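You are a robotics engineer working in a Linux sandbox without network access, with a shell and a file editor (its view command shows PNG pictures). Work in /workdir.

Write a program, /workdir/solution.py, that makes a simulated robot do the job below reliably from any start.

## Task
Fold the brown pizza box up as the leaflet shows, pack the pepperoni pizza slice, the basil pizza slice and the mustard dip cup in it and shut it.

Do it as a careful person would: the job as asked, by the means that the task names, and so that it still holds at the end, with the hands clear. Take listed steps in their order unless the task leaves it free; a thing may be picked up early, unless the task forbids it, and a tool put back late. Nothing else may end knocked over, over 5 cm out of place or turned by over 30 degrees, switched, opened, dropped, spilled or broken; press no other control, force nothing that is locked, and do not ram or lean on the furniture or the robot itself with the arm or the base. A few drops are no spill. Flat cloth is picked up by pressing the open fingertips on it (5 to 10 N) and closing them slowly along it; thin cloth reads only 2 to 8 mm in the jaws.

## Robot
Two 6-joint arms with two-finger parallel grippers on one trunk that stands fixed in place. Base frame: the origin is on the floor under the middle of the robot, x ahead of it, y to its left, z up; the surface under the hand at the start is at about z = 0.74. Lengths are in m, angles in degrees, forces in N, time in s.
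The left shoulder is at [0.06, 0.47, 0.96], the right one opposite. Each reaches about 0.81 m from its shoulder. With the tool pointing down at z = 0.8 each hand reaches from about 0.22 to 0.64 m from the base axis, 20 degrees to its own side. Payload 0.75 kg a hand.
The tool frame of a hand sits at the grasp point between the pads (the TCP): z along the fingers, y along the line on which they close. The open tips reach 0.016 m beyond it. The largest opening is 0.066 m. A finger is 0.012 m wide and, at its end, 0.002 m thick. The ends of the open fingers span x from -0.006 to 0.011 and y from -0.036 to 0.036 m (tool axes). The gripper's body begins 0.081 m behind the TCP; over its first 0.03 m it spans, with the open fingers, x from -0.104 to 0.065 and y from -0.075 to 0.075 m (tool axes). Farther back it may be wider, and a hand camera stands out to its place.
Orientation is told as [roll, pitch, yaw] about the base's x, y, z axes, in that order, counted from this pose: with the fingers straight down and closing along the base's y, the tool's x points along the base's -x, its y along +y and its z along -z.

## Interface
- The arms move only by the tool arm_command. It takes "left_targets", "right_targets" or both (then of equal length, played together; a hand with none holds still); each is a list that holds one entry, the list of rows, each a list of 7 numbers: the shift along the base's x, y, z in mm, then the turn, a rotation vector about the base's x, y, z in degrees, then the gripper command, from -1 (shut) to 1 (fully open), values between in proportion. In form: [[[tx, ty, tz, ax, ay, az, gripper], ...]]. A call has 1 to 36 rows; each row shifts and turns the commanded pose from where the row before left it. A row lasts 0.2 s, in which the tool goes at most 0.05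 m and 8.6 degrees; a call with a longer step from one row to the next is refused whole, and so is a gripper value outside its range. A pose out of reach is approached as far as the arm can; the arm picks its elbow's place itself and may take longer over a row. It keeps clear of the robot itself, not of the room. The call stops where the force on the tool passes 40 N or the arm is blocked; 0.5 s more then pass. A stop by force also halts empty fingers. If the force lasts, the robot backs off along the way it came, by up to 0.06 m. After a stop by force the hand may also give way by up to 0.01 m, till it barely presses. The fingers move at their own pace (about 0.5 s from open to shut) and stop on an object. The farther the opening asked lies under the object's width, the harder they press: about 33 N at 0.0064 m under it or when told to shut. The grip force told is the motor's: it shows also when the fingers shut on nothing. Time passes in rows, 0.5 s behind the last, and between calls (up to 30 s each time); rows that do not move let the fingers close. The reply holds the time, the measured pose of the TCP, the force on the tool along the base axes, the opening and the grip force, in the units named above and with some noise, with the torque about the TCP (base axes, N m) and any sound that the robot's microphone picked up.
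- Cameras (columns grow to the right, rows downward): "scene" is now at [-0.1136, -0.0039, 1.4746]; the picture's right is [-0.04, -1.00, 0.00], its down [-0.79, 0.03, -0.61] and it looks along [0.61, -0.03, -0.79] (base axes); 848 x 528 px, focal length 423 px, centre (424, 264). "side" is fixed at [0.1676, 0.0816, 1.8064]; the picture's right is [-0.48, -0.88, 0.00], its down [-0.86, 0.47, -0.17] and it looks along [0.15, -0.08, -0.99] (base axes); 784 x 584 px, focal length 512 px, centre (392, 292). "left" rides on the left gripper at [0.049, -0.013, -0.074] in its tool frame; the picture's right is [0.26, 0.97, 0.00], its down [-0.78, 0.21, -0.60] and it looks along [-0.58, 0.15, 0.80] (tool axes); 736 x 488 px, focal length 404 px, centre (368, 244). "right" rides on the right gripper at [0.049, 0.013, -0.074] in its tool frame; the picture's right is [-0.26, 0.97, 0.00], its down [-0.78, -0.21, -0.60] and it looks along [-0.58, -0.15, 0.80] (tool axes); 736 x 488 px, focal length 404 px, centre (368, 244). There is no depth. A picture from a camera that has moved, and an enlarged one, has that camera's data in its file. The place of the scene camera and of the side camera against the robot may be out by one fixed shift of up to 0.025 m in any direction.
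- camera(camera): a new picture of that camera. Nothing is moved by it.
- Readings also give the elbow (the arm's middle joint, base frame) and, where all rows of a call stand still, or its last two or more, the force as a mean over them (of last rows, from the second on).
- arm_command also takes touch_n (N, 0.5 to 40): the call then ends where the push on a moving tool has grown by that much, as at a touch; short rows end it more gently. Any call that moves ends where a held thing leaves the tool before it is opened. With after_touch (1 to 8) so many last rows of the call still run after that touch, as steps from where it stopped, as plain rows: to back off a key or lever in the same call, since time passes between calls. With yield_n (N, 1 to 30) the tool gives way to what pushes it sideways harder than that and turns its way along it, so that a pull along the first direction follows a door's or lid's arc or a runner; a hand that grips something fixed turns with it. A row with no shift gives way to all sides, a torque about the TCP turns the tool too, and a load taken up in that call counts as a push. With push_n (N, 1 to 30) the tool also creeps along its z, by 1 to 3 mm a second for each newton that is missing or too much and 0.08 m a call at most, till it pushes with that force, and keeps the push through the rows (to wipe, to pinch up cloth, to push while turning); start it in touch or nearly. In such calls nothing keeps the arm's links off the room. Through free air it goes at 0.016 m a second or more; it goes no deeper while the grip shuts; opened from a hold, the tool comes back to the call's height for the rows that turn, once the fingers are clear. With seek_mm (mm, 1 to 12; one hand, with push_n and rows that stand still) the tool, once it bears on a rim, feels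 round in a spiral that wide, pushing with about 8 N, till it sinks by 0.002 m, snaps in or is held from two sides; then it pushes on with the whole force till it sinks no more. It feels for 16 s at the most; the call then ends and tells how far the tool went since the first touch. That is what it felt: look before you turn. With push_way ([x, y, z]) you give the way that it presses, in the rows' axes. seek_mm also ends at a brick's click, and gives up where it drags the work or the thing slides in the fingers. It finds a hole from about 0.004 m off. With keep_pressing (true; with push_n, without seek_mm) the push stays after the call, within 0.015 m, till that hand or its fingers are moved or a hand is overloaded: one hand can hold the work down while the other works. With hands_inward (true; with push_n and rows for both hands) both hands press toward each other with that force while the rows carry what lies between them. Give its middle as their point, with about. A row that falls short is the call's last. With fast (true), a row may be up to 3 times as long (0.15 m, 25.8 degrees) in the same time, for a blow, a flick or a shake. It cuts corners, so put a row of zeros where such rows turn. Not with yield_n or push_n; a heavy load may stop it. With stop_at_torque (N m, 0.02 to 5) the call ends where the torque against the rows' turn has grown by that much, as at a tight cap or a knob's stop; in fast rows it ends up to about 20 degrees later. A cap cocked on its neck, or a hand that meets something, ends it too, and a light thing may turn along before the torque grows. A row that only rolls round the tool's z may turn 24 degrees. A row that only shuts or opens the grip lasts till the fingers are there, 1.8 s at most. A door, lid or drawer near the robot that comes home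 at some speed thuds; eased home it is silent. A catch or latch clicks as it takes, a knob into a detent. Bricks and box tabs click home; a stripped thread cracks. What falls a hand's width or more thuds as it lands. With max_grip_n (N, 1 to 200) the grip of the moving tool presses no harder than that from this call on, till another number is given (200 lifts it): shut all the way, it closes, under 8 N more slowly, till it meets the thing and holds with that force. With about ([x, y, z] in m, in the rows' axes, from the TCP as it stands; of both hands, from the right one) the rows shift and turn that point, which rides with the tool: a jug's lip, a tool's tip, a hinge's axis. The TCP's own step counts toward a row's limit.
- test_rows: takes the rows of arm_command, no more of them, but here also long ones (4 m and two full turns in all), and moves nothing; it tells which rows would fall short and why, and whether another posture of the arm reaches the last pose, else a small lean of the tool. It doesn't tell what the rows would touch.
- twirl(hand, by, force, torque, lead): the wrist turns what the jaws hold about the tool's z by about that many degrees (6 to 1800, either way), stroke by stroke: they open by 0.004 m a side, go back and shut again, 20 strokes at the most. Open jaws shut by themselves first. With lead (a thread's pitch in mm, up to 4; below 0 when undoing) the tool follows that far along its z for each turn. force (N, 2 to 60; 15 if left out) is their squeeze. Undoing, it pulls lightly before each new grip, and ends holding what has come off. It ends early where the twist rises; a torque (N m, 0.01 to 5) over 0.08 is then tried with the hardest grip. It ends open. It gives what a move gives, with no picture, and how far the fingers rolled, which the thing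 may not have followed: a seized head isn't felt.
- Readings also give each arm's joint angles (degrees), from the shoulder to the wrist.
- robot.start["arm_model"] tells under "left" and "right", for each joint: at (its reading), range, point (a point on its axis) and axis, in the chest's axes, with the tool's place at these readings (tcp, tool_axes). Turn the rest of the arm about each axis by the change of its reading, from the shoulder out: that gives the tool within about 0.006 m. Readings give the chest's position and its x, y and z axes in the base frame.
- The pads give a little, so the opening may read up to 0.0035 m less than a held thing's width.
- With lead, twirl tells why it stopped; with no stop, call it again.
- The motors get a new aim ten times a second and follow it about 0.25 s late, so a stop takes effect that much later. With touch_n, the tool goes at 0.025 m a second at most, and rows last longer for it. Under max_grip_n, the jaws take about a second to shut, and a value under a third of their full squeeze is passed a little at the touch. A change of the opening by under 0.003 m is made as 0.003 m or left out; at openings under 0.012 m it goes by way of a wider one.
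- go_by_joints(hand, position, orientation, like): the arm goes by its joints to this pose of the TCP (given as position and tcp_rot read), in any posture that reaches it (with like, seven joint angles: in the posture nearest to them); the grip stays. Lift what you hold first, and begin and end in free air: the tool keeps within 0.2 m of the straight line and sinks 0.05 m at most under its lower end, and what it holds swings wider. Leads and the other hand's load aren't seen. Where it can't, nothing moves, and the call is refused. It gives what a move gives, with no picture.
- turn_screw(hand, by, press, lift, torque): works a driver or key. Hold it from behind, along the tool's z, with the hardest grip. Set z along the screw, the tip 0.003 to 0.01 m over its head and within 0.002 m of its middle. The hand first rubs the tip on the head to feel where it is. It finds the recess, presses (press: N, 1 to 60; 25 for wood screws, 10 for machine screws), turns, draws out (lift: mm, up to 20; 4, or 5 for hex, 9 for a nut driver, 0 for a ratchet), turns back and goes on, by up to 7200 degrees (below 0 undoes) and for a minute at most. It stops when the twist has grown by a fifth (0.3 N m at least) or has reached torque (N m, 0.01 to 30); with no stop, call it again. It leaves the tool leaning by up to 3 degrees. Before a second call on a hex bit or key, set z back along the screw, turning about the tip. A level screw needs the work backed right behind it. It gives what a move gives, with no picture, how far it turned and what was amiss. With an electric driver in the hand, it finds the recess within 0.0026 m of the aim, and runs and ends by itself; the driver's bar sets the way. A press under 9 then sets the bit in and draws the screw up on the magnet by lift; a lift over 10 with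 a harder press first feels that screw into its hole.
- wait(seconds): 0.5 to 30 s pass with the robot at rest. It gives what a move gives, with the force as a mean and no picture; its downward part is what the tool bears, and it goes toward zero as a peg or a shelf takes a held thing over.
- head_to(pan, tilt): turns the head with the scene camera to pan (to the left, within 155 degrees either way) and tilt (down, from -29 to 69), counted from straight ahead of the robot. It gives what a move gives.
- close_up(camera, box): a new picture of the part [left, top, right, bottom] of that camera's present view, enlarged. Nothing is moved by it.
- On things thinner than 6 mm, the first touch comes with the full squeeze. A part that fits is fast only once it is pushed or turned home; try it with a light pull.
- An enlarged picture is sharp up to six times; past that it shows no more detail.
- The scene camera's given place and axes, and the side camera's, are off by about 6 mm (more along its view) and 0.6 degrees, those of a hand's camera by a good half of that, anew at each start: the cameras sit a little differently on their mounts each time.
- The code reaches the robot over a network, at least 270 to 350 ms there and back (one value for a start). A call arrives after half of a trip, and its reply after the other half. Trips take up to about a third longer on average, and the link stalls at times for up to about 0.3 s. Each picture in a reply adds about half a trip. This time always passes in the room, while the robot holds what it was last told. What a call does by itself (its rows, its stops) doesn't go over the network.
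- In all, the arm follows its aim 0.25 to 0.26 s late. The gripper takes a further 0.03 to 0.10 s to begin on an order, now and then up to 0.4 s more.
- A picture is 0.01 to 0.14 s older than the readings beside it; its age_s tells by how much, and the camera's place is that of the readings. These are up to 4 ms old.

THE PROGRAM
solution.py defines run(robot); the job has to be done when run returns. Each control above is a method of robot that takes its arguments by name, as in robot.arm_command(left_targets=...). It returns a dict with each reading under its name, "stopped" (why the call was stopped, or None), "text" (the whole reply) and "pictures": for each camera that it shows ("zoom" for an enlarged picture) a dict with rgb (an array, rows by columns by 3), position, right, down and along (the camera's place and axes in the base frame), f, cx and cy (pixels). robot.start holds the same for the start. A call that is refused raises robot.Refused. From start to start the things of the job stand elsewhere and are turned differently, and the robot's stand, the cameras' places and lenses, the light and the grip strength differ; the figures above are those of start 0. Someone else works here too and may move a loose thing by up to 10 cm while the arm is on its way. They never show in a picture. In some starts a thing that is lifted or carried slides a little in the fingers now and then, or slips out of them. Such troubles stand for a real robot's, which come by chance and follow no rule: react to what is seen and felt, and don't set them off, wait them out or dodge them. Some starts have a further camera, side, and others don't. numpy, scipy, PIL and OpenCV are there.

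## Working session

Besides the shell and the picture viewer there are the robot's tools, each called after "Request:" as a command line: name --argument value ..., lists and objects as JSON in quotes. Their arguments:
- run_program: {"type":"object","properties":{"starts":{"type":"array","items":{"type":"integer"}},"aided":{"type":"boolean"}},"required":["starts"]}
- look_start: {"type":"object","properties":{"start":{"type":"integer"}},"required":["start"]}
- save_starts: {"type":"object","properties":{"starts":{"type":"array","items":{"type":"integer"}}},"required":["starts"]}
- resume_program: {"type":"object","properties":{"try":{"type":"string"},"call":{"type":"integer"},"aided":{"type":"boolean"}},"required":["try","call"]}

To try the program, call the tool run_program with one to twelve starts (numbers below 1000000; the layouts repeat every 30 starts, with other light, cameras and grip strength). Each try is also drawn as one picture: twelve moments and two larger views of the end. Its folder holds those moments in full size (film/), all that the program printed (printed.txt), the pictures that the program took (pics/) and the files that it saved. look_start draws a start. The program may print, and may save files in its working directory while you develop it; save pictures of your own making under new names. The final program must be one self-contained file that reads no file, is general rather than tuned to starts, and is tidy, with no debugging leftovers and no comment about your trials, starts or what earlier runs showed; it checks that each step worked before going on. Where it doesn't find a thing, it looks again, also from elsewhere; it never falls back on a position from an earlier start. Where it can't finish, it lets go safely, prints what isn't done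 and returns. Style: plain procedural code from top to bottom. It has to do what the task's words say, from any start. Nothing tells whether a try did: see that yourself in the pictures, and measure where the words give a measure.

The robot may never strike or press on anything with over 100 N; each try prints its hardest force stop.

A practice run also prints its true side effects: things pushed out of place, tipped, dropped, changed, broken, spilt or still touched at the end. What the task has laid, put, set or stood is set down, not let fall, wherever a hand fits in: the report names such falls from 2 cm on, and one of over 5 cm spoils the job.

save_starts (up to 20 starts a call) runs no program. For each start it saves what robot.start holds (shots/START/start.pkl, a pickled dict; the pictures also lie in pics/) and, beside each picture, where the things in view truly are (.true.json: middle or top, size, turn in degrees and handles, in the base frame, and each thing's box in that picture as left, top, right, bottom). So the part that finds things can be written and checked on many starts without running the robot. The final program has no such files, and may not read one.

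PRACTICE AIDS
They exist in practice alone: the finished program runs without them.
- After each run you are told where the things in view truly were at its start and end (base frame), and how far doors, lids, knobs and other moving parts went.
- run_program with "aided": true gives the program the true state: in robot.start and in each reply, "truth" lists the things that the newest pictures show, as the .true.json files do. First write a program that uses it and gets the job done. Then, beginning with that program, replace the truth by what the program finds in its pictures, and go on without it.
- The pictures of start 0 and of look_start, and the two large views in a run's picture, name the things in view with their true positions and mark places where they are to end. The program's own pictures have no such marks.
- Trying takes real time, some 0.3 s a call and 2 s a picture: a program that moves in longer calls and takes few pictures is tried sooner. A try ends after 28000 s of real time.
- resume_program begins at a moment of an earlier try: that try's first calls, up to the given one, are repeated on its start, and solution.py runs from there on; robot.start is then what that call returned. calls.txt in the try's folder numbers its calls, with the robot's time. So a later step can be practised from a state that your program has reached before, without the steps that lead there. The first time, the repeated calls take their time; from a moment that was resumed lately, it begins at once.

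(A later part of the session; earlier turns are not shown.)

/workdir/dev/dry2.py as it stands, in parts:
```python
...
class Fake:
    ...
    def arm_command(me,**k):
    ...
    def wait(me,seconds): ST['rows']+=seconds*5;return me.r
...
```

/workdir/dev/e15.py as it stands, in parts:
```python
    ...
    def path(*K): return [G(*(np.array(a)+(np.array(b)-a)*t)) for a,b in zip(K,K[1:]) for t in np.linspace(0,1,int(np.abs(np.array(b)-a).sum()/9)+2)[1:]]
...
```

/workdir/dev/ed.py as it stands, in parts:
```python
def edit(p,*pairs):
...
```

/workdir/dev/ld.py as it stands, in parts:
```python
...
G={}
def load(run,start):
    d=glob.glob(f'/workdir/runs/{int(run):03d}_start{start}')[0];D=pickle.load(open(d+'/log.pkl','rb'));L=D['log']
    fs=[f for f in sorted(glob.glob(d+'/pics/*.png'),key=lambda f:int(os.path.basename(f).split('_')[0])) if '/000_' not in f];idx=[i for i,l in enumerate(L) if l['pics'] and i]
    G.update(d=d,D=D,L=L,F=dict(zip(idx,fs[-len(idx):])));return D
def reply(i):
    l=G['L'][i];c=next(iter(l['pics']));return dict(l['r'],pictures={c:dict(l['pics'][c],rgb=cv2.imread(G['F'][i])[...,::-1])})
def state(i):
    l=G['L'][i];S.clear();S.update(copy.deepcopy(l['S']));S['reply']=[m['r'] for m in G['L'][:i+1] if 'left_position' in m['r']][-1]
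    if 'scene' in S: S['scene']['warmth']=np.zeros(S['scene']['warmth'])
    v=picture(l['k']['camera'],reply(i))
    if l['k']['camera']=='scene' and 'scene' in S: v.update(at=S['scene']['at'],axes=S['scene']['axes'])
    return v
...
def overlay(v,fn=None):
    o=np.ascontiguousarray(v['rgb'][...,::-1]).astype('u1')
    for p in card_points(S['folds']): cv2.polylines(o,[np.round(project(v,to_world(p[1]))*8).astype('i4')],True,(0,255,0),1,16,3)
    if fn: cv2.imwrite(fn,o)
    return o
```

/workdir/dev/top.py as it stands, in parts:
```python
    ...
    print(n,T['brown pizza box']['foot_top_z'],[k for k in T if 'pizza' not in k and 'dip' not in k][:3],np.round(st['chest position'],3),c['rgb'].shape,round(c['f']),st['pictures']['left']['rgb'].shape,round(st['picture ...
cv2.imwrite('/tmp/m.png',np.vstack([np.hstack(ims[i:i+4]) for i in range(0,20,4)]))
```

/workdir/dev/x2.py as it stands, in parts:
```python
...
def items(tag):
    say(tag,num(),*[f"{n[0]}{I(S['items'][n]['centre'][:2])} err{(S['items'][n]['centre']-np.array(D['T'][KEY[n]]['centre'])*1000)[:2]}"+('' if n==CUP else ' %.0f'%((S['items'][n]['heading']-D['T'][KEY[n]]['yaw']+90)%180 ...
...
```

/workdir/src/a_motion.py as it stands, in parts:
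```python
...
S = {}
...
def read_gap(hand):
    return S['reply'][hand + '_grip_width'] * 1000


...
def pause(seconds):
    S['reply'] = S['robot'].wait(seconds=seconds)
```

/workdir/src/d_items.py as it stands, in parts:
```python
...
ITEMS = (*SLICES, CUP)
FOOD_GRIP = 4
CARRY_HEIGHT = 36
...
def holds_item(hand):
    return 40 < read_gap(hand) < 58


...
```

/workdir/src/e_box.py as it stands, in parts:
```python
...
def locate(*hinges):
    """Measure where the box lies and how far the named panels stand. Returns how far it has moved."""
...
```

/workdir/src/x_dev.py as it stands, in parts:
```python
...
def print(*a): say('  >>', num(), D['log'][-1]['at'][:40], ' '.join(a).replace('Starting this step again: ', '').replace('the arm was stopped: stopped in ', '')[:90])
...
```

```bash
cd /workdir && cat > dev/gr2.py <<'E'
import sys,glob,pickle,numpy as np
np.set_printoptions(suppress=True,precision=1)
for a in sys.argv[1:]:
    d='runs/'+a
    L=pickle.load(open(d+'/log.pkl','rb'))['log']
    for i,e in enumerate(L):
        if e['name']=='arm_command' and e['k'].get('max_grip_n')==4:
            r=e['r']; h='left' if r['left_grip_width']<r['right_grip_width'] else 'right'
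            p=L[i-1]['r']
            print(a,i,h[0],'dt %.2f'%(r['clock']-p['clock']),' '.join('%.1f/%.1f'%(L[j]['r'][h+'_grip_width']*1000,L[j]['r'][h+'_grip_force']) for j in range(i,min(len(L),i+4)) if h+'_grip_width' in L[j]['r']),'F',np.array(p[h+'_ft_force']),np.array(r[h+'_ft_force']),np.array(r[h+'_position'])*1000,r[h+'_tcp_rot'])
E
python3 dev/gr2.py 063_start7 055_start7 055_start18 063_start18 063_start6 063_start13; ls runs/063_start7; python3 - <<'E'
import pickle
L=pickle.load(open('/workdir/runs/063_start7/log.pkl','rb'))['log']
for t in L[0]['r']['truth']:
    if 'slice' in t['name'] or 'cup' in t['name']: print(t)
E
```

```text
063_start7 45 r dt 3.30 49.0/3.1 49.0/3.4 49.0/2.8 49.0/3.0 F [ 0.  -0.7  1.1] [-1.4 -1.   1.5] [ 506.5 -364.6  771.4] [4.5, 2.3, -6.6]
063_start7 75 l dt 3.90 42.3/14.4 39.9/5.1 65.5/0.2 F [-0.8  0.3  2.4] [-0.1 -0.9  1.1] [674.3 474.8 756.5] [1.7, 12.4, -124.9]
055_start7 45 r dt 3.20 48.8/2.6 48.8/1.8 48.8/2.3 48.8/2.5 F [ 1.4 -1.2  0.5] [-2.5 -1.2  0.2] [ 505.7 -365.9  770.1] [4.2, 2.6, -6.8]
055_start7 75 l dt 3.80 42.4/12.1 40.4/5.7 40.4/5.6 40.4/5.1 F [-3.5 -0.4  0.9] [-0.8 -0.2 -0.1] [675.6 475.8 759.1] [1.7, 13.1, -124.5]
055_start7 93 r dt 3.30 48.8/5.8 48.8/5.2 48.8/5.8 48.8/5.5 F [0.5 0.2 1.5] [-3.7 -0.3 -0.7] [ 560.1 -404.7  772.1] [4.7, 2.1, -6.4]
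055_start7 105 l dt 3.50 46.6/5.1 46.6/4.6 46.6/4.7 46.6/5.4 F [-1.7  1.1  0.8] [ 3.4 -5.2 -0.3] [348.4   1.1 766.9] [-1.5, 1.3, 2.9]
055_start18 45 r dt 3.20 48.4/4.3 48.4/3.8 48.4/4.1 48.4/3.8 F [0.2 0.4 1.3] [-3.1 -1.3  1.3] [ 545.3 -359.2  768.9] [-3.5, 2.5, 2.5]
055_start18 73 l dt 3.60 42.5/8.6 41.7/5.0 41.7/5.6 41.7/5.1 F [-3.8  0.4  2.1] [ 1.5 -0.1 -0.4] [519.4 302.7 765.7] [0.9, -4.2, -0.2]
055_start18 87 l dt 4.20 41.7/10.0 41.3/4.7 41.0/4.5 41.0/4.8 F [ 0.  -1.3  0.4] [6.8 0.1 0.6] [673.  402.3 758.1] [-2.9, 12.9, 110.0]
055_start18 105 r dt 3.40 47.6/5.7 47.6/6.0 47.6/6.2 47.6/6.6 F [0.5 0.1 0.5] [ 4.6  1.1 -1.1] [ 531.7 -447.   767.1] [-2.4, 3.2, 2.9]
055_start18 117 l dt 3.20 48.0/4.4 47.6/4.3 47.6/4.0 47.6/4.2 F [ 0.4 -0.5  0.4] [-1.   2.6  3.1] [372.5 -17.7 768.4] [-0.5, -3.5, -3.7]
063_start18 45 r dt 3.20 48.4/4.8 48.4/5.3 48.4/5.0 48.4/4.4 F [-1.1 -0.1  0.9] [-2.1 -0.3  2.9] [ 545.2 -357.9  768.7] [-3.4, 2.6, 2.6]
063_start18 73 l dt 3.80 42.9/4.4 43.3/5.2 43.3/5.3 43.3/4.8 F [-1.3  0.1  1.5] [0.1 0.4 0.9] [516.4 302.6 764.4] [1.0, -3.3, -0.3]
063_start18 87 l dt 3.50 43.3/6.1 42.9/4.9 42.9/4.7 42.9/5.0 F [-7.6 -1.   1. ] [0.  0.1 0.2] [675.6 403.8 755.9] [-3.6, 12.7, 110.0]
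063_start18 105 r dt 3.30 48.4/3.7 48.4/3.7 48.4/4.7 48.4/4.0 F [ 0.5 -0.1  1. ] [-3.7 -1.4  0.8] [ 534.4 -446.9  769.2] [-2.6, 2.7, 2.7]
063_start18 117 l dt 3.30 47.2/6.2 47.2/5.7 47.2/5.3 47.2/5.9 F [-0.8  1.3  0.1] [-2.   4.2  1.9] [367.8 -18.9 768.3] [-0.6, -3.2, -4.0]
063_start18 401 l dt 3.60 43.3/6.0 42.9/5.2 42.9/5.4 F [-0.7  0.4  2.8] [3.5 0.  0.2] [502.9 387.4 761.6] [1.6, -2.3, -0.4]
063_start18 420 l dt 3.60 43.3/4.8 43.3/4.6 43.3/4.7 F [-1.  -0.6  1.4] [2.  0.6 0.1] [510.5 525.8 765.2] [4.0, 1.3, -71.2]
063_start18 439 l dt 3.20 47.6/3.5 47.6/3.5 47.6/3.4 F [ 1.6 -0.7  1.2] [ 0.  -0.1  1.8] [359.  390.8 765.4] [-2.9, -0.8, 84.6]
063_start6 63 l dt 3.10 46.2/2.7 46.2/2.5 46.2/2.5 46.2/2.3 F [ 0.  -0.3  1.1] [-2.9  0.9  1.5] [333.4 437.9 764.1] [-3.9, 1.6, -93.0]
063_start6 75 r dt 3.30 45.4/3.3 45.4/2.9 45.4/2.7 45.4/3.1 F [ 0.4 -0.3  1.1] [-1.6 -2.   1.9] [345.   15.7 765.4] [2.6, -2.0, 85.4]
063_start6 89 l dt 3.30 45.9/3.0 46.2/3.2 46.2/3.0 46.2/2.8 F [-0.4  0.9  1.1] [ 5.3 -0.9  0.1] [584.7 383.9 761.4] [-2.1, 4.1, -76.7]
063_start6 101 r dt 3.20 46.2/2.7 46.2/2.9 46.2/3.3 46.2/3.1 F [ 1.1 -0.3  1.1] [-2.7 -3.   1.9] [344.   13.8 765.3] [2.1, -2.9, 99.4]
063_start6 376 r dt 3.50 46.2/2.8 45.9/2.9 45.9/2.9 F [0.  0.7 1.9] [-1.6 -0.8  2.1] [ 566.9 -388.2  764.9] [0.0, -3.5, 84.2]
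063_start6 395 r dt 3.70 43.5/9.4 43.7/5.1 43.7/4.5 F [0.  0.1 1.5] [-0.2  0.6  2.8] [ 350.9 -536.   764.1] [-1.7, -1.3, 99.0]
063_start6 414 r dt 3.30 48.3/3.9 48.3/3.4 48.3/3.7 F [ 0.6 -0.9  1.6] [-2.3 -0.5  1.3] [ 447.7 -455.4  771. ] [-0.1, -16.8, 83.7]
063_start13 55 l dt 3.20 45.8/7.0 44.7/3.0 44.7/3.2 44.7/2.7 F [-2.1  0.4  1.1] [ 4.2 -1.9  0.6] [658.1 294.7 760.9] [2.6, -15.7, -15.0]
063_start13 73 r dt 3.20 48.1/4.7 48.1/4.4 48.1/4.3 48.1/4.7 F [0.9 0.1 2.1] [ 0.4 -0.5 -0.4] [ 437.5 -439.5  769.2] [1.1, -0.7, -1.9]
063_start13 85 l dt 3.40 47.3/3.4 47.3/3.3 47.3/3.1 47.3/3.8 F [-0.8 -0.4  1.2] [-3.5  4.9  1.2] [375.5  -4.1 766.7] [0.8, -2.3, -2.9]
063_start13 342 l dt 3.20 45.2/5.8 44.7/2.8 44.7/2.6 F [ 1.  -0.2  1. ] [ 0.3 -0.3  4.1] [352.2 387.3 760.9] [-0.5, 1.1, -150.9]
063_start13 361 l dt 3.60 45.5/2.5 45.2/2.5 45.2/2.6 F [1.  0.3 0.2] [-4.4  0.8  1.9] [565.9 378.2 763.3] [1.7, 0.0, -14.9]
063_start13 389 l dt 3.20 47.6/4.2 47.6/4.0 47.6/4.1 F [0.7 0.1 2.3] [-3.1  0.8  1.3] [543.  525.2 767.1] [0.4, -2.0, 86.3]
calls.txt
film
film.png
log.pkl
out.txt
pics
printed.txt
solution.py
{'name': 'pepperoni pizza slice', 'centre': [0.421, 0.442, 0.75], 'size': [0.105, 0.052, 0.02], 'yaw': -107.0, 'tilt': 0, 'foot_top_z': [0.74, 0.76]}
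{'name': 'basil pizza slice', 'centre': [0.681, 0.48, 0.75], 'size': [0.105, 0.052, 0.02], 'yaw': -128.0, 'tilt': 0, 'foot_top_z': [0.74, 0.76]}
{'name': 'mustard dip cup', 'centre': [0.501, -0.364, 0.754], 'size': [0.052, 0.052, 0.029], 'yaw': 20.0, 'tilt': 0, 'foot_top_z': [0.74, 0.769]}
```

```bash
cd /workdir && sed -n 72,80p runs/063_start7/calls.txt | cut -c1-200; cat > solution.py <<'E'
def run(robot):
    def g(gaps, dz=0, **k):
        r = robot.arm_command(left_targets=[[[0,0,dz,0,0,0,x/33-1] for x in gaps]], **k)
        return '%.1f/%.1f' % (r['left_grip_width']*1000, r['left_grip_force'])
    def w():
        r = robot.wait(seconds=0.5)
        return '%.1f/%.1f' % (r['left_grip_width']*1000, r['left_grip_force'])
    print('steps', [(x, g([x,x], max_grip_n=6)) for x in (56,53,50,47,44)], w())
    g([66,66])
    for lim in (4, 6, 200):
        for n in range(3):
            print(lim, g([66,44,44,44,44,44], max_grip_n=lim), w(), w(), end=' | ')
            g([66,66])
        print()
    print('ramp', g([66,54,49,44,44,44,44], max_grip_n=6), w())
    print('lift', g([44]*4, 8), w(), w())
    print('down', g([44]*4, -8), w())
    g([66,66]); g([66]*4, 20)
    print('empty', g([66,54,49,44,44,44,44], max_grip_n=6), w(), w(), g([44]*3, 5))
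    g([66,66])
E
```

```text
72 137.2 s close_up
73 139.3 s arm_command
74 141.4 s arm_command
75 145.3 s arm_command
76 147.4 s arm_command
77 153.3 s arm_command
78 153.7 s close_up
79 154.4 s close_up
80 155.1 s close_up
```

Request:
resume_program --try "063_start7" --call 74

```text
start 7: the program ran to its end; ended at 238 s after 57 calls; force stops 0; side effects: pizza basil broken; picture: runs/064_start7/film.png
truly, at the start (base frame, m): brown pizza box middle [0.465, 0.116, 0.741], turned 167.0 degrees; pepperoni pizza slice middle [0.421, 0.442, 0.75], turned -107.0 degrees; brown pizza box inside top [0.464, 0.114, 0.743], turned 167.0 degrees; basil pizza slice middle [0.681, 0.48, 0.75], turned -128.0 degrees; mustard dip cup middle [0.501, -0.364, 0.754], turned 20.0 degrees; brown pizza box right front ear middle [0.378, 0.264, 0.741], turned to -0.0 degrees (shut 90.0, open 0.0); brown pizza box inner wall middle [0.505, 0.289, 0.741], turned to 0.0 degrees (shut 90.0, open 0.0); brown pizza box wall top middle [0.499, 0.262, 0.741], turned to -0.0 degrees (shut 90.0, open 0.0); brown pizza box front wall middle [0.492, 0.236, 0.741], turned to -0.0 degrees (shut 90.0, open 0.0); brown pizza box right side middle [0.35, 0.142, 0.741], turned to 0.0 degrees (shut 90.0, open 0.0); brown pizza box left front ear middle [0.608, 0.211, 0.741], turned to -0.0 degrees (shut 90.0, open 0.0); brown pizza box left side middle [0.58, 0.089, 0.741], turned to 0.0 degrees (shut 90.0, open 0.0); brown pizza box lid flap middle [0.385, -0.23, 0.741], turned to 0.0 degrees (shut 90.0, open 0.0); brown pizza box right back ear middle [0.322, 0.022, 0.741], turned to 0.0 degrees (shut 90.0, open 0.0)
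truly, at the end (base frame, m): brown pizza box middle [0.395, 0.036, 0.742], turned 179.0 degrees; pepperoni pizza slice middle [0.421, 0.442, 0.75], turned -107.0 degrees; brown pizza box inside top [0.395, 0.034, 0.743], turned 179.0 degrees; basil pizza slice middle [0.684, 0.479, 0.75], turned -128.0 degrees; mustard dip cup middle [0.553, -0.401, 0.754], turned 20.0 degrees; brown pizza box lid flap middle [0.389, -0.319, 0.742], turned to 0.0 degrees (shut 90.0, open 0.0); brown pizza box left front ear middle [0.515, 0.159, 0.742], turned to 0.0 degrees (shut 90.0, open 0.0); pizza box leaflet middle [0.77, 0.089, 0.873], turned -81.0 degrees; brown pizza box inner wall middle [0.398, 0.213, 0.742], turned to -0.0 degrees (shut 90.0, open 0.0); brown pizza box right lid wing middle [0.283, -0.207, 0.742], turned to 0.0 degrees (shut 90.0, open 0.0); brown pizza box lid middle [0.391, -0.206, 0.741], turned to -0.0 degrees (shut 90.0, open 0.0); brown pizza box wall top middle [0.397, 0.186, 0.742], turned to 0.0 degrees (shut 90.0, open 0.0); brown pizza box left lid wing middle [0.499, -0.211, 0.742], turned to 0.0 degrees (shut 90.0, open 0.0); brown pizza box front wall middle [0.397, 0.159, 0.742], turned to 0.0 degrees (shut 90.0, open 0.0)
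truly, parts that move: brown pizza box right front ear turns from 90 (shut) to 0 (open) degrees: -0 at the start, -0 to -0 on the way, 0 at the end; brown pizza box inner wall turns from 90 (shut) to 0 (open) degrees: 0 at the start, 0 to 0 on the way, -0 at the end; brown pizza box wall top turns from 90 (shut) to 0 (open) degrees: -0 at the start, -0 to -0 on the way, 0 at the end; brown pizza box front wall turns from 90 (shut) to 0 (open) degrees: -0 at the start, -0 to -0 on the way, 0 at the end; brown pizza box right side turns from 90 (shut) to 0 (open) degrees: 0 at the start, 0 to 0 on the way, 0 at the end; brown pizza box left front ear turns from 90 (shut) to 0 (open) degrees: -0 at the start, -0 to -0 on the way, 0 at the end; brown pizza box left side turns from 90 (shut) to 0 (open) degrees: 0 at the start, 0 to 0.2 on the way, 0.2 at the end; brown pizza box lid flap turns from 90 (shut) to 0 (open) degrees: 0 at the start, 0 to 0 on the way, 0 at the end
steps [(56, '55.9/0.1'), (53, '52.0/0.1'), (50, '49.3/0.6'), (47, '47.9/7.9'), (44, '43.5/1.9')] 43.9/3.1
4 44.9/2.5 44.9/2.4 44.9/3.4 | 4 44.9/2.5 45.0/2.5 45.0/2.9 | 4 44.9/3.2 45.0/2.7 45.0/3.0 | 
6 44.5/3.2 44.5/2.9 44.5/3.1 | 6 43.9/3.4 44.1/3.2 44.1/3.3 | 6 43.9/1.4 44.5/3.1 44.5/2.3 | 
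200 44.5/0.0 44.7/1.7 44.2/0.9 | 200 43.2/1.3 43.0/0.9 43.0/1.3 | 200 42.6/1.9 42.6/1.4 42.6/0.6 | 
ramp 42.8/1.8 42.8/1.1
lift 42.8/2.0 42.8/1.3 42.8/1.5
down 42.8/1.2 42.8/1.0
empty 44.9/0.1 44.9/0.0 44.9/0.1 44.9/0.1
```

```bash
cd /workdir && cat > solution.py <<'E'
def run(robot):
    def g(gaps, dz=0, **k):
        r = robot.arm_command(left_targets=[[[0,0,dz,0,0,0,x/33-1] for x in gaps]], **k)
        return '%.1f/%.1f' % (r['left_grip_width']*1000, r['left_grip_force'])
    def w():
        r = robot.wait(seconds=0.5)
        return '%.1f/%.1f' % (r['left_grip_width']*1000, r['left_grip_force'])
    for x in (53,52,51,50,49.5,49,48.5,48,49,50,51,47,46,45,48,49):
        print(x, g([60,56,x,x,x], max_grip_n=4), w(), w())
        g([60,60])
E
```

```text
(no output)
```

Request:
resume_program --try "063_start7" --call 74

```text
start 7: the program ran to its end; ended at 245 s after 64 calls; force stops 0; side effects: none; picture: runs/065_start7/film.png
truly, at the start (base frame, m): brown pizza box middle [0.465, 0.116, 0.741], turned 167.0 degrees; pepperoni pizza slice middle [0.421, 0.442, 0.75], turned -107.0 degrees; brown pizza box inside top [0.464, 0.114, 0.743], turned 167.0 degrees; basil pizza slice middle [0.681, 0.48, 0.75], turned -128.0 degrees; mustard dip cup middle [0.501, -0.364, 0.754], turned 20.0 degrees; brown pizza box right front ear middle [0.378, 0.264, 0.741], turned to -0.0 degrees (shut 90.0, open 0.0); brown pizza box inner wall middle [0.505, 0.289, 0.741], turned to 0.0 degrees (shut 90.0, open 0.0); brown pizza box wall top middle [0.499, 0.262, 0.741], turned to -0.0 degrees (shut 90.0, open 0.0); brown pizza box front wall middle [0.492, 0.236, 0.741], turned to -0.0 degrees (shut 90.0, open 0.0); brown pizza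 box right side middle [0.35, 0.142, 0.741], turned to 0.0 degrees (shut 90.0, open 0.0); brown pizza box left front ear middle [0.608, 0.211, 0.741], turned to -0.0 degrees (shut 90.0, open 0.0); brown pizza box left side middle [0.58, 0.089, 0.741], turned to 0.0 degrees (shut 90.0, open 0.0); brown pizza box lid flap middle [0.385, -0.23, 0.741], turned to 0.0 degrees (shut 90.0, open 0.0); brown pizza box right back ear middle [0.322, 0.022, 0.741], turned to 0.0 degrees (shut 90.0, open 0.0)
truly, at the end (base frame, m): brown pizza box middle [0.395, 0.036, 0.742], turned 179.0 degrees; pepperoni pizza slice middle [0.421, 0.442, 0.75], turned -107.0 degrees; brown pizza box inside top [0.395, 0.034, 0.743], turned 179.0 degrees; basil pizza slice middle [0.682, 0.479, 0.75], turned -128.0 degrees; mustard dip cup middle [0.553, -0.401, 0.754], turned 20.0 degrees; brown pizza box lid flap middle [0.389, -0.319, 0.742], turned to 0.0 degrees (shut 90.0, open 0.0); brown pizza box left front ear middle [0.515, 0.159, 0.742], turned to 0.0 degrees (shut 90.0, open 0.0); brown pizza box inner wall middle [0.398, 0.213, 0.742], turned to -0.0 degrees (shut 90.0, open 0.0); pizza box leaflet middle [0.77, 0.089, 0.873], turned -81.0 degrees; brown pizza box wall top middle [0.397, 0.186, 0.742], turned to 0.0 degrees (shut 90.0, open 0.0); brown pizza box right lid wing middle [0.283, -0.207, 0.742], turned to 0.0 degrees (shut 90.0, open 0.0); brown pizza box lid middle [0.391, -0.206, 0.741], turned to -0.0 degrees (shut 90.0, open 0.0); brown pizza box front wall middle [0.397, 0.159, 0.742], turned to 0.0 degrees (shut 90.0, open 0.0); brown pizza box left lid wing middle [0.499, -0.211, 0.742], turned to 0.0 degrees (shut 90.0, open 0.0)
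truly, parts that move: brown pizza box right front ear turns from 90 (shut) to 0 (open) degrees: -0 at the start, -0 to -0 on the way, -0 at the end; brown pizza box inner wall turns from 90 (shut) to 0 (open) degrees: 0 at the start, 0 to 0 on the way, -0 at the end; brown pizza box wall top turns from 90 (shut) to 0 (open) degrees: -0 at the start, -0 to -0 on the way, 0 at the end; brown pizza box front wall turns from 90 (shut) to 0 (open) degrees: -0 at the start, -0 to -0 on the way, 0 at the end; brown pizza box right side turns from 90 (shut) to 0 (open) degrees: 0 at the start, 0 to 0 on the way, 0 at the end; brown pizza box left front ear turns from 90 (shut) to 0 (open) degrees: -0 at the start, -0 to -0 on the way, 0 at the end; brown pizza box left side turns from 90 (shut) to 0 (open) degrees: 0 at the start, 0 to 0 on the way, 0 at the end; brown pizza box lid flap turns from 90 (shut) to 0 (open) degrees: 0 at the start, 0 to 0 on the way, 0 at the end
53 52.9/0.1 52.9/0.0 52.9/0.1
52 52.9/0.0 52.9/0.0 52.9/0.0
51 51.2/0.3 51.2/0.1 51.2/0.5
50 49.0/0.7 49.0/0.7 49.0/0.9
49.5 48.1/1.8 48.0/0.8 48.0/0.9
49 48.0/1.3 48.1/1.1 48.1/1.5
48.5 48.0/1.7 48.1/1.4 48.1/1.2
48 48.0/1.5 48.0/1.5 48.0/1.7
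49 48.0/1.3 48.0/1.2 48.0/1.4
50 44.5/3.2 56.9/0.0 48.6/0.4
51 52.6/0.1 52.6/0.0 52.6/0.1
47 44.7/3.7 46.6/0.8 47.4/0.9
46 43.9/2.5 46.4/1.1 46.4/1.0
45 44.2/2.2 44.4/2.0 44.4/2.1
48 47.5/1.2 47.5/1.2 47.5/0.7
49 50.1/0.0 50.1/0.1 50.1/0.1
```

```bash
cd /workdir && cat > solution.py <<'E'
def run(robot):
    r = robot.wait(seconds=0.5)
    print(r['left_grip_width'], r['left_grip_force'])
    r = robot.arm_command(left_targets=[[[0,0,0,0,0,0,1]]*3])
    r = robot.arm_command(left_targets=[[[0,0,20,0,0,0,1]]*5])
    robot.close_up(camera='left', box=[100,50,600,450])
E
```

```text
(no output)
```

Request:
resume_program --try "063_start7" --call 75

```text
start 7: the program ran to its end; ended at 151 s after 4 calls; force stops 0; side effects: pizza basil broken; picture: runs/066_start7/film.png
truly, at the start (base frame, m): brown pizza box middle [0.465, 0.116, 0.741], turned 167.0 degrees; pepperoni pizza slice middle [0.421, 0.442, 0.75], turned -107.0 degrees; brown pizza box inside top [0.464, 0.114, 0.743], turned 167.0 degrees; basil pizza slice middle [0.681, 0.48, 0.75], turned -128.0 degrees; mustard dip cup middle [0.501, -0.364, 0.754], turned 20.0 degrees; brown pizza box right front ear middle [0.378, 0.264, 0.741], turned to -0.0 degrees (shut 90.0, open 0.0); brown pizza box inner wall middle [0.505, 0.289, 0.741], turned to 0.0 degrees (shut 90.0, open 0.0); brown pizza box wall top middle [0.499, 0.262, 0.741], turned to -0.0 degrees (shut 90.0, open 0.0); brown pizza box front wall middle [0.492, 0.236, 0.741], turned to -0.0 degrees (shut 90.0, open 0.0); brown pizza box right side middle [0.35, 0.142, 0.741], turned to 0.0 degrees (shut 90.0, open 0.0); brown pizza box left front ear middle [0.608, 0.211, 0.741], turned to -0.0 degrees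 (shut 90.0, open 0.0); brown pizza box left side middle [0.58, 0.089, 0.741], turned to 0.0 degrees (shut 90.0, open 0.0); brown pizza box lid flap middle [0.385, -0.23, 0.741], turned to 0.0 degrees (shut 90.0, open 0.0); brown pizza box right back ear middle [0.322, 0.022, 0.741], turned to 0.0 degrees (shut 90.0, open 0.0)
truly, at the end (base frame, m): brown pizza box middle [0.395, 0.036, 0.742], turned 179.0 degrees; pepperoni pizza slice middle [0.421, 0.442, 0.75], turned -107.0 degrees; brown pizza box inside top [0.395, 0.034, 0.743], turned 179.0 degrees; basil pizza slice middle [0.681, 0.48, 0.75], turned -129.0 degrees; mustard dip cup middle [0.553, -0.401, 0.754], turned 20.0 degrees; brown pizza box lid flap middle [0.389, -0.319, 0.742], turned to 0.0 degrees (shut 90.0, open 0.0); brown pizza box left front ear middle [0.515, 0.159, 0.742], turned to 0.0 degrees (shut 90.0, open 0.0); pizza box leaflet middle [0.77, 0.089, 0.873], turned -81.0 degrees; brown pizza box inner wall middle [0.398, 0.213, 0.742], turned to -0.0 degrees (shut 90.0, open 0.0); brown pizza box right lid wing middle [0.283, -0.207, 0.742], turned to 0.0 degrees (shut 90.0, open 0.0); brown pizza box lid middle [0.391, -0.206, 0.741], turned to -0.0 degrees (shut 90.0, open 0.0); brown pizza box wall top middle [0.397, 0.186, 0.742], turned to 0.0 degrees (shut 90.0, open 0.0); brown pizza box left lid wing middle [0.499, -0.211, 0.742], turned to 0.0 degrees (shut 90.0, open 0.0); brown pizza box front wall middle [0.397, 0.159, 0.742], turned to 0.0 degrees (shut 90.0, open 0.0)
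truly, parts that move: brown pizza box right front ear turns from 90 (shut) to 0 (open) degrees: -0 at the start, -0 to -0 on the way, -0 at the end; brown pizza box inner wall turns from 90 (shut) to 0 (open) degrees: 0 at the start, 0 to 0 on the way, -0 at the end; brown pizza box wall top turns from 90 (shut) to 0 (open) degrees: -0 at the start, -0 to -0 on the way, 0 at the end; brown pizza box front wall turns from 90 (shut) to 0 (open) degrees: -0 at the start, -0 to -0 on the way, 0 at the end; brown pizza box right side turns from 90 (shut) to 0 (open) degrees: 0 at the start, 0 to 0 on the way, 0 at the end; brown pizza box left front ear turns from 90 (shut) to 0 (open) degrees: -0 at the start, -0 to -0 on the way, 0 at the end; brown pizza box left side turns from 90 (shut) to 0 (open) degrees: 0 at the start, 0 to 0 on the way, 0 at the end; brown pizza box lid flap turns from 90 (shut) to 0 (open) degrees: 0 at the start, 0 to 0 on the way, 0 at the end
0.04 5.4
```

```bash
cd /workdir && cat > solution.py <<'E'
def run(robot):
    def rd(r, h): return '%.2f:%.1f/%.1f' % (r['clock']-T[0], r[h+'_grip_width']*1000, r[h+'_grip_force'])
    T=[0]
    def g(h, gaps, dz=0, **k):
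        r = robot.arm_command(**{h+'_targets':[[[0,0,dz,0,0,0,x/33-1] for x in gaps]]}, **k)
        T.append(r['clock'])
        return rd(r, h)
    def w(h):
        return rd(robot.wait(seconds=0.5), h)
    for lim in (1,2,3,4,6):
        g('right',[66,66]); T[0]=T[-1]
        print(lim, g('right',[0], 2, max_grip_n=lim), *[w('right') for _ in range(4)])
    g('right',[66,66])
    for lim in (1,1,1,1,1,2,2,2,2,2,3,3,3,3):
        T[0]=T[-1]
        print(lim, g('left',[66,0,0,0,0,0], max_grip_n=lim), w('left'), w('left'))
        g('left',[66,66])
E
```

```text
(no output)
```

Request:
resume_program --try "063_start7" --call 74

```text
start 7: the program ran to its end; ended at 291 s after 87 calls; force stops 0; side effects: none; picture: runs/067_start7/film.png
truly, at the start (base frame, m): brown pizza box middle [0.465, 0.116, 0.741], turned 167.0 degrees; pepperoni pizza slice middle [0.421, 0.442, 0.75], turned -107.0 degrees; brown pizza box inside top [0.464, 0.114, 0.743], turned 167.0 degrees; basil pizza slice middle [0.681, 0.48, 0.75], turned -128.0 degrees; mustard dip cup middle [0.501, -0.364, 0.754], turned 20.0 degrees; brown pizza box right front ear middle [0.378, 0.264, 0.741], turned to -0.0 degrees (shut 90.0, open 0.0); brown pizza box inner wall middle [0.505, 0.289, 0.741], turned to 0.0 degrees (shut 90.0, open 0.0); brown pizza box wall top middle [0.499, 0.262, 0.741], turned to -0.0 degrees (shut 90.0, open 0.0); brown pizza box front wall middle [0.492, 0.236, 0.741], turned to -0.0 degrees (shut 90.0, open 0.0); brown pizza box right side middle [0.35, 0.142, 0.741], turned to 0.0 degrees (shut 90.0, open 0.0); brown pizza box left front ear middle [0.608, 0.211, 0.741], turned to -0.0 degrees (shut 90.0, open 0.0); brown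 pizza box left side middle [0.58, 0.089, 0.741], turned to 0.0 degrees (shut 90.0, open 0.0); brown pizza box lid flap middle [0.385, -0.23, 0.741], turned to 0.0 degrees (shut 90.0, open 0.0); brown pizza box right back ear middle [0.322, 0.022, 0.741], turned to 0.0 degrees (shut 90.0, open 0.0)
truly, at the end (base frame, m): brown pizza box middle [0.395, 0.036, 0.742], turned 179.0 degrees; pepperoni pizza slice middle [0.421, 0.442, 0.75], turned -107.0 degrees; brown pizza box inside top [0.395, 0.034, 0.743], turned 179.0 degrees; basil pizza slice middle [0.683, 0.479, 0.75], turned -128.0 degrees; mustard dip cup middle [0.553, -0.401, 0.754], turned 20.0 degrees; brown pizza box lid flap middle [0.389, -0.319, 0.742], turned to 0.0 degrees (shut 90.0, open 0.0); brown pizza box left front ear middle [0.515, 0.159, 0.742], turned to 0.0 degrees (shut 90.0, open 0.0); brown pizza box inner wall middle [0.398, 0.213, 0.742], turned to -0.0 degrees (shut 90.0, open 0.0); pizza box leaflet middle [0.77, 0.089, 0.873], turned -81.0 degrees; brown pizza box wall top middle [0.397, 0.186, 0.742], turned to 0.0 degrees (shut 90.0, open 0.0); brown pizza box right lid wing middle [0.283, -0.207, 0.742], turned to 0.0 degrees (shut 90.0, open 0.0); brown pizza box lid middle [0.391, -0.206, 0.741], turned to -0.0 degrees (shut 90.0, open 0.0); brown pizza box front wall middle [0.397, 0.159, 0.742], turned to 0.0 degrees (shut 90.0, open 0.0); brown pizza box left lid wing middle [0.499, -0.211, 0.742], turned to 0.0 degrees (shut 90.0, open 0.0)
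truly, parts that move: brown pizza box right front ear turns from 90 (shut) to 0 (open) degrees: -0 at the start, -0 to -0 on the way, -0 at the end; brown pizza box inner wall turns from 90 (shut) to 0 (open) degrees: 0 at the start, 0 to 0 on the way, -0 at the end; brown pizza box wall top turns from 90 (shut) to 0 (open) degrees: -0 at the start, -0 to -0 on the way, 0 at the end; brown pizza box front wall turns from 90 (shut) to 0 (open) degrees: -0 at the start, -0 to -0 on the way, 0 at the end; brown pizza box right side turns from 90 (shut) to 0 (open) degrees: 0 at the start, 0 to 0 on the way, 0 at the end; brown pizza box left front ear turns from 90 (shut) to 0 (open) degrees: -0 at the start, -0 to -0 on the way, 0 at the end; brown pizza box left side turns from 90 (shut) to 0 (open) degrees: 0 at the start, 0 to 0 on the way, 0 at the end; brown pizza box lid flap turns from 90 (shut) to 0 (open) degrees: 0 at the start, 0 to 0 on the way, 0 at the end
1 1.70:49.9/0.0 3.10:29.0/0.0 4.50:6.1/0.1 5.90:0.0/5.6 7.30:0.0/5.6
2 1.90:48.0/0.0 3.20:27.0/0.1 4.60:0.1/0.1 6.00:0.1/0.0 7.30:0.1/0.1
3 1.50:48.4/0.0 2.90:27.8/0.1 4.30:8.5/0.1 5.70:0.0/26.2 7.10:0.0/25.6
4 1.60:49.8/0.1 3.00:28.8/0.1 4.30:5.7/0.0 5.70:0.0/8.0 7.10:0.0/8.2
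6 1.90:45.1/0.0 3.30:24.1/0.0 4.60:0.4/0.1 6.00:0.4/0.0 7.40:0.4/0.0
1 3.60:46.0/1.9 5.00:46.0/2.6 6.40:46.0/2.0
1 3.10:47.9/1.1 4.60:47.9/0.9 6.00:47.9/1.8
1 3.10:47.4/1.2 4.40:47.4/1.7 5.80:47.4/1.4
1 3.10:47.3/1.2 4.40:47.3/1.5 5.80:47.3/1.8
1 2.90:47.4/1.6 4.30:47.4/2.0 5.60:47.4/1.7
2 3.10:47.5/1.0 4.40:47.5/1.1 5.80:47.5/2.0
2 3.10:46.5/1.7 4.50:46.5/1.9 5.90:46.5/2.4
2 3.80:44.7/2.8 5.20:44.7/3.2 6.60:44.7/2.9
2 2.90:47.3/1.5 4.30:47.4/1.4 5.70:47.4/1.6
2 3.00:47.5/1.3 4.40:47.5/1.4 5.70:47.5/1.2
3 3.70:43.3/5.1 5.10:43.2/4.1 6.40:43.2/4.5
3 3.30:45.4/3.0 4.70:45.4/2.3 6.00:45.4/2.0
3 3.00:45.9/1.9 4.40:45.9/1.8 5.80:46.0/2.4
3 3.00:45.4/2.4 4.40:45.4/2.7 5.80:45.4/2.7
```

```bash
cd /workdir && python3 - <<'E'
import sys; sys.path.insert(0,'dev'); from ed import edit
edit('d_items.py',("FOOD_GRIP = 4","FOOD_GRIP = 2.5"),
("""    return 40 < read_gap(hand) < 58
""","""    \"\"\"Empty jaws close slowly, so a narrow gap is read a second time.\"\"\"
    if read_gap(hand) < 44:
        pause(2)
    return 25 < read_gap(hand) < 58
"""))
E
cat dev/tr.py; python3 - <<'E'
import pickle,glob,numpy as np
for d in sorted(glob.glob('/workdir/runs/063_start*')):
    D=pickle.load(open(d+'/log.pkl','rb'));L=D['log'];ck=D['ck']
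    if 4 not in ck: continue
    for st in (2,3):
        i0,i1=ck[st][0],ck[st+1][0]
        tr={}
        for i in range(i0,i1+1):
            for t in L[i]['r'].get('truth',[]):
                if t['name'].endswith(' side'): tr.setdefault(t['name'][16:18],[]).append((i,L[i]['name'][0],round(t['now'])))
        k=max(tr,key=lambda k:max(x[2] for x in tr[k])-min(x[2] for x in tr[k]))
        print(d[-7:],st,k,' '.join('%s%d'%(n,a) for i,n,a in tr[k] if a>60))
    print('   later',[[ (t['name'][16:18],round(t['now'])) for t in L[j]['r'].get('truth',[]) if t['name'].endswith(' side')] for j in (ck[8][0],ck[9][0])])
E
```

```text
# tr.py RUN START i0 i1 [keys]: trace of calls with tips and true angles
import sys;sys.path.insert(0,'/workdir/dev')
from ld import *
run,n,a,b=map(int,sys.argv[1:5]);D=load(run,n);L=G['L'];n0=D['n0'];keys=sys.argv[5].split(',') if len(sys.argv)>5 else []
I=lambda v:'('+' '.join('%.0f'%x for x in v)+')'
for i in range(a-n0,min(b-n0+1,len(L))):
    l=L[i];j=min([k for k in G['F'] if k>i] or [max(G['F'])]) if i in G['F'] else max([k for k in G['F'] if k<i] or [min(G['F'])]);jj=min([k for k in G['F'] if k>j] or [j]) if i not in G['F'] else j
    S.clear();S.update(copy.deepcopy(L[jj]['S']));o=[]
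    if 'left_position' in l['r']:
        S['reply']=l['r']
        for h in HANDS:
            f,q,F=l['tips'][h];S[h]['finger']=f;t=tip(h)
            if t[2]<235 or abs(t[1])<350:
                p,A=true_pose(h,q);o.append(f"{h[0]}{I(t)} lag{I(t-to_box(p+A@tip_offset(f,read_gap(h))))} F{I(np.array(l['r'][h+'_ft_force'])@box_axes(S['yaw']))} g{read_gap(h):.0f}")
    T={''.join(w[0] for w in t['name'].replace('brown pizza box','').split()) or 'box':t for t in l['r'].get('truth',[])}
    print(i+n0,l['at'].split('<')[0 if l['name'] in('arm_command','wait') else 2][:20],os.path.basename(G['F'].get(i,''))[:3],*o,*['%s=%.0f'%(k,T[k]['now']) for k in keys if k in T])
_start1 2 ri a134 a142 a148 a150 a152 a148 w144 a86 a86
_start1 3 le a135 a140 a144 a147 a148 a147 w143 a85 a85
   later [[], []]
start13 2 ri a134 a142 a146 a148 a150 a148 w144 a85 a85
start13 3 le a135 a139 a144 a146 a148 a150 a151 w147 a87 a87
   later [[], []]
start18 2 ri a134 a142 a147 a148 a150 a148 w143 a85 a85
start18 3 le a135 a140 a145 a147 a150 a151 w146 a87 a87
   later [[], []]
_start3 2 le a134 a143 a148 a151 a148 w144 a85 a85
_start3 3 ri a135 a140 a145 a147 a149 a154 a154 w150 a89 a88
   later [[], []]
_start6 2 le a135 a144 a148 a150 a153 a151 w146 a87 a87
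_start6 3 ri a135 a140 a144 a147 a148 a152 a156 w151 a90 a90
   later [[], []]
```

```bash
cd /workdir && ./o 063 | grep -E "^(==|14 )" | cut -c1-170; cat > /tmp/t.py <<'E'
import sys;sys.path.insert(0,'/workdir/dev')
from ld import *
ims=[]
for st in (1,3,13):
    D=load(63,st);L=G['L']
    idx=[i for i in G['F'] if 'shut' in L[i]['at'] and 'locate' in L[i]['at'] and 'bring' not in L[i]['at'] and 'confirm' not in L[i]['at']]
    i=idx[0];v=state(i)
    class R:
        def close_up(me,**k): return reply(i)
    S['robot']=R();locate('lid');print(st,i,{k:round(a) for k,a in S['folds'].items()})
    ims.append(cv2.resize(overlay(v),(520,480)))
cv2.imwrite('/tmp/m.png',np.hstack(ims))
E
python3 /tmp/t.py
```

```text
== 063_start1
14 shut the box FAIL #402 1054s (373 18 0) err(-0 0) 0.4 | seen bw=90 l=83 f=90 | true l=93 rbe=90 bw=89 lf=86 lbe=90
14 shut the box ok #417 1110s (376 23 1) err(-0 0) 0.6 | seen l=88 | true 
== 063_start13
14 shut the box ok #414 1038s (373 22 0) err(-0 -1) 0.2 | seen bw=90 l=87 f=90 | true rbe=90 bw=90 l=93 lf=88 lbe=90
== 063_start18
14 shut the box ok #464 1144s (367 21 0) err(-0 -1) 0.0 | seen bw=90 l=88 f=90 | true rbe=90 bw=88 l=94 lbe=90 lf=86
== 063_start3
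14 shut the box ok #460 1153s (375 -15 -1) err(0 0) 0.2 | seen bw=90 l=90 f=90 | true l=92 lf=88 lbe=90 bw=90 rbe=90
== 063_start6
14 shut the box ok #439 1149s (371 -18 -0) err(1 1) -0.8 | seen bw=90 l=87 f=90 | true l=93 lf=87 lbe=90 bw=90 rbe=90
== 063_start7
1 402 {'floor': 0, 'front wall': 90, 'wall top': 90, 'inner wall': 90, 'back wall': 90, 'lid': 83, 'flap': 90, 'near side': 88, 'near front ear': 86, 'near back ear': 86, 'near wing': 93, 'far side': 87, 'far front ear': 85, 'far back ear': 83, 'far wing': 87}
3 460 {'floor': 0, 'front wall': 90, 'wall top': 90, 'inner wall': 90, 'back wall': 90, 'lid': 90, 'flap': 90, 'near side': 88, 'near front ear': 86, 'near back ear': 86, 'near wing': 102, 'far side': 88, 'far front ear': 87, 'far back ear': 82, 'far wing': 87}
13 414 {'floor': 0, 'front wall': 90, 'wall top': 90, 'inner wall': 90, 'back wall': 90, 'lid': 87, 'flap': 90, 'near side': 88, 'near front ear': 86, 'near back ear': 86, 'near wing': 93, 'far side': 88, 'far front ear': 84, 'far back ear': 84, 'far wing': 88}
```

View /tmp/m.png

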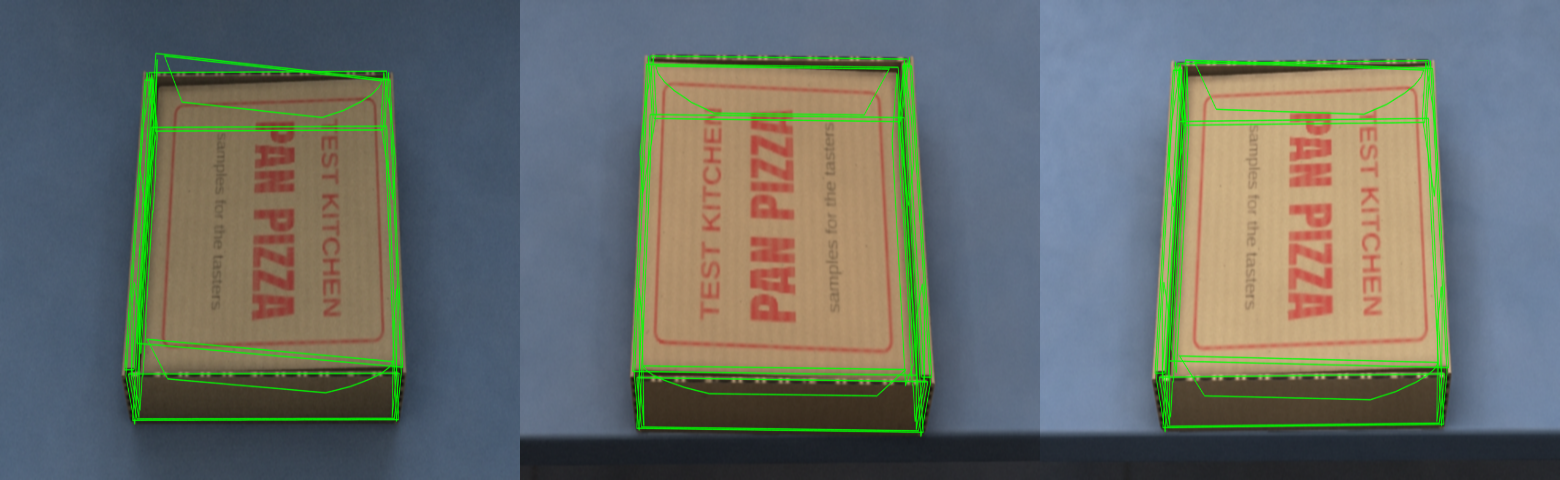

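```bash
cd /workdir && python3 dev/tr.py 63 1 394 402 l,lf,bw | cut -c1-170; python3 dev/tr.py 63 3 453 460 l,lf,bw | cut -c1-170;  python3 dev/tr.py 63 18 457 464 l,lf,bw | cut -c1-170
```

```text
394 shut:1345  l(-2 27 165) lag(-2 -1 -1) F(-4 4 -1) g44 r(-0 -59 73) lag(-0 -2 -0) F(-2 -3 2) g52 l=60 lf=72 bw=90
395 shut:1346  l(0 60 93) lag(0 -0 -2) F(4 -3 -0) g44 r(-4 -57 72) lag(-4 0 -2) F(-3 -2 1) g53 l=75 lf=72 bw=90
396 shut:1347  l(0 58 45) lag(0 1 -1) F(-4 4 5) g44 r(-3 -57 71) lag(-3 0 -2) F(-2 -1 0) g53 l=92 lf=88 bw=90
397 pause:305  l(0 57 45) lag(0 0 -1) F(-2 3 6) g44 r(-3 -56 71) lag(-3 1 -2) F(-1 -0 1) g53 l=93 lf=87 bw=89
398 shut:1351  l(0 57 45) lag(0 0 -1) F(-2 2 5) g44 r(1 -134 164) lag(1 -3 0) F(3 2 -2) g53 l=93 lf=87
399 shut:1352  l(-0 56 65) lag(-0 -1 -1) F(1 -0 -2) g44 r(-0 -135 164) lag(-1 -1 0) F(3 2 -1) g53 l=93 lf=86
400 let_go:928 
401 pause:305 
402 locate:870 454
453 shut:1346  l(-3 -55 72) lag(-3 2 -1) F(-2 -1 1) g52 r(-2 60 93) lag(-2 -1 -1) F(3 -4 0) g44 l=75 lf=73 bw=90
454 shut:1347  l(-3 -55 72) lag(-3 2 -1) F(-2 -1 1) g52 r(-0 57 46) lag(-0 0 -0) F(-5 5 4) g44 l=92 lf=89 bw=90
455 pause:305  l(-3 -55 71) lag(-3 2 -2) F(-1 -1 1) g52 r(-0 57 46) lag(-0 -0 0) F(-3 3 7) g43 l=92 lf=88 bw=90
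456 shut:1351  l(-0 -132 163) lag(-0 1 0) F(3 3 -2) g52 r(-0 57 46) lag(-0 -1 0) F(-2 4 6) g43 l=92 lf=88
457 shut:1352  l(-1 -132 163) lag(-1 -1 -0) F(3 2 -2) g52 r(0 57 65) lag(0 -0 -1) F(0 0 -2) g44 l=92 lf=88
458 let_go:928 
459 pause:305 
460 locate:870 514
457 shut:1346  l(-0 61 92) lag(-0 0 -3) F(3 -3 -2) g44 r(-2 -56 72) lag(-2 1 -1) F(-2 -2 2) g52 l=75 lf=73 bw=90
458 shut:1347  l(1 59 45) lag(1 2 -1) F(-3 4 6) g44 r(-2 -56 71) lag(-2 1 -2) F(-2 -2 1) g52 l=93 lf=88 bw=89
459 pause:305  l(1 58 45) lag(1 1 -1) F(-2 3 6) g44 r(-3 -56 71) lag(-2 2 -2) F(-1 -0 0) g52 l=94 lf=86 bw=88
460 shut:1351  l(1 58 45) lag(1 1 -1) F(-3 2 6) g44 r(0 -133 162) lag(0 -1 -1) F(2 3 -2) g52 l=94 lf=86
461 shut:1352  l(1 58 64) lag(1 1 -2) F(1 -1 -3) g44 r(-1 -134 162) lag(-1 -0 -0) F(3 2 -2) g52 l=94 lf=86
462 let_go:928 
463 pause:305 
464 locate:870 518
```

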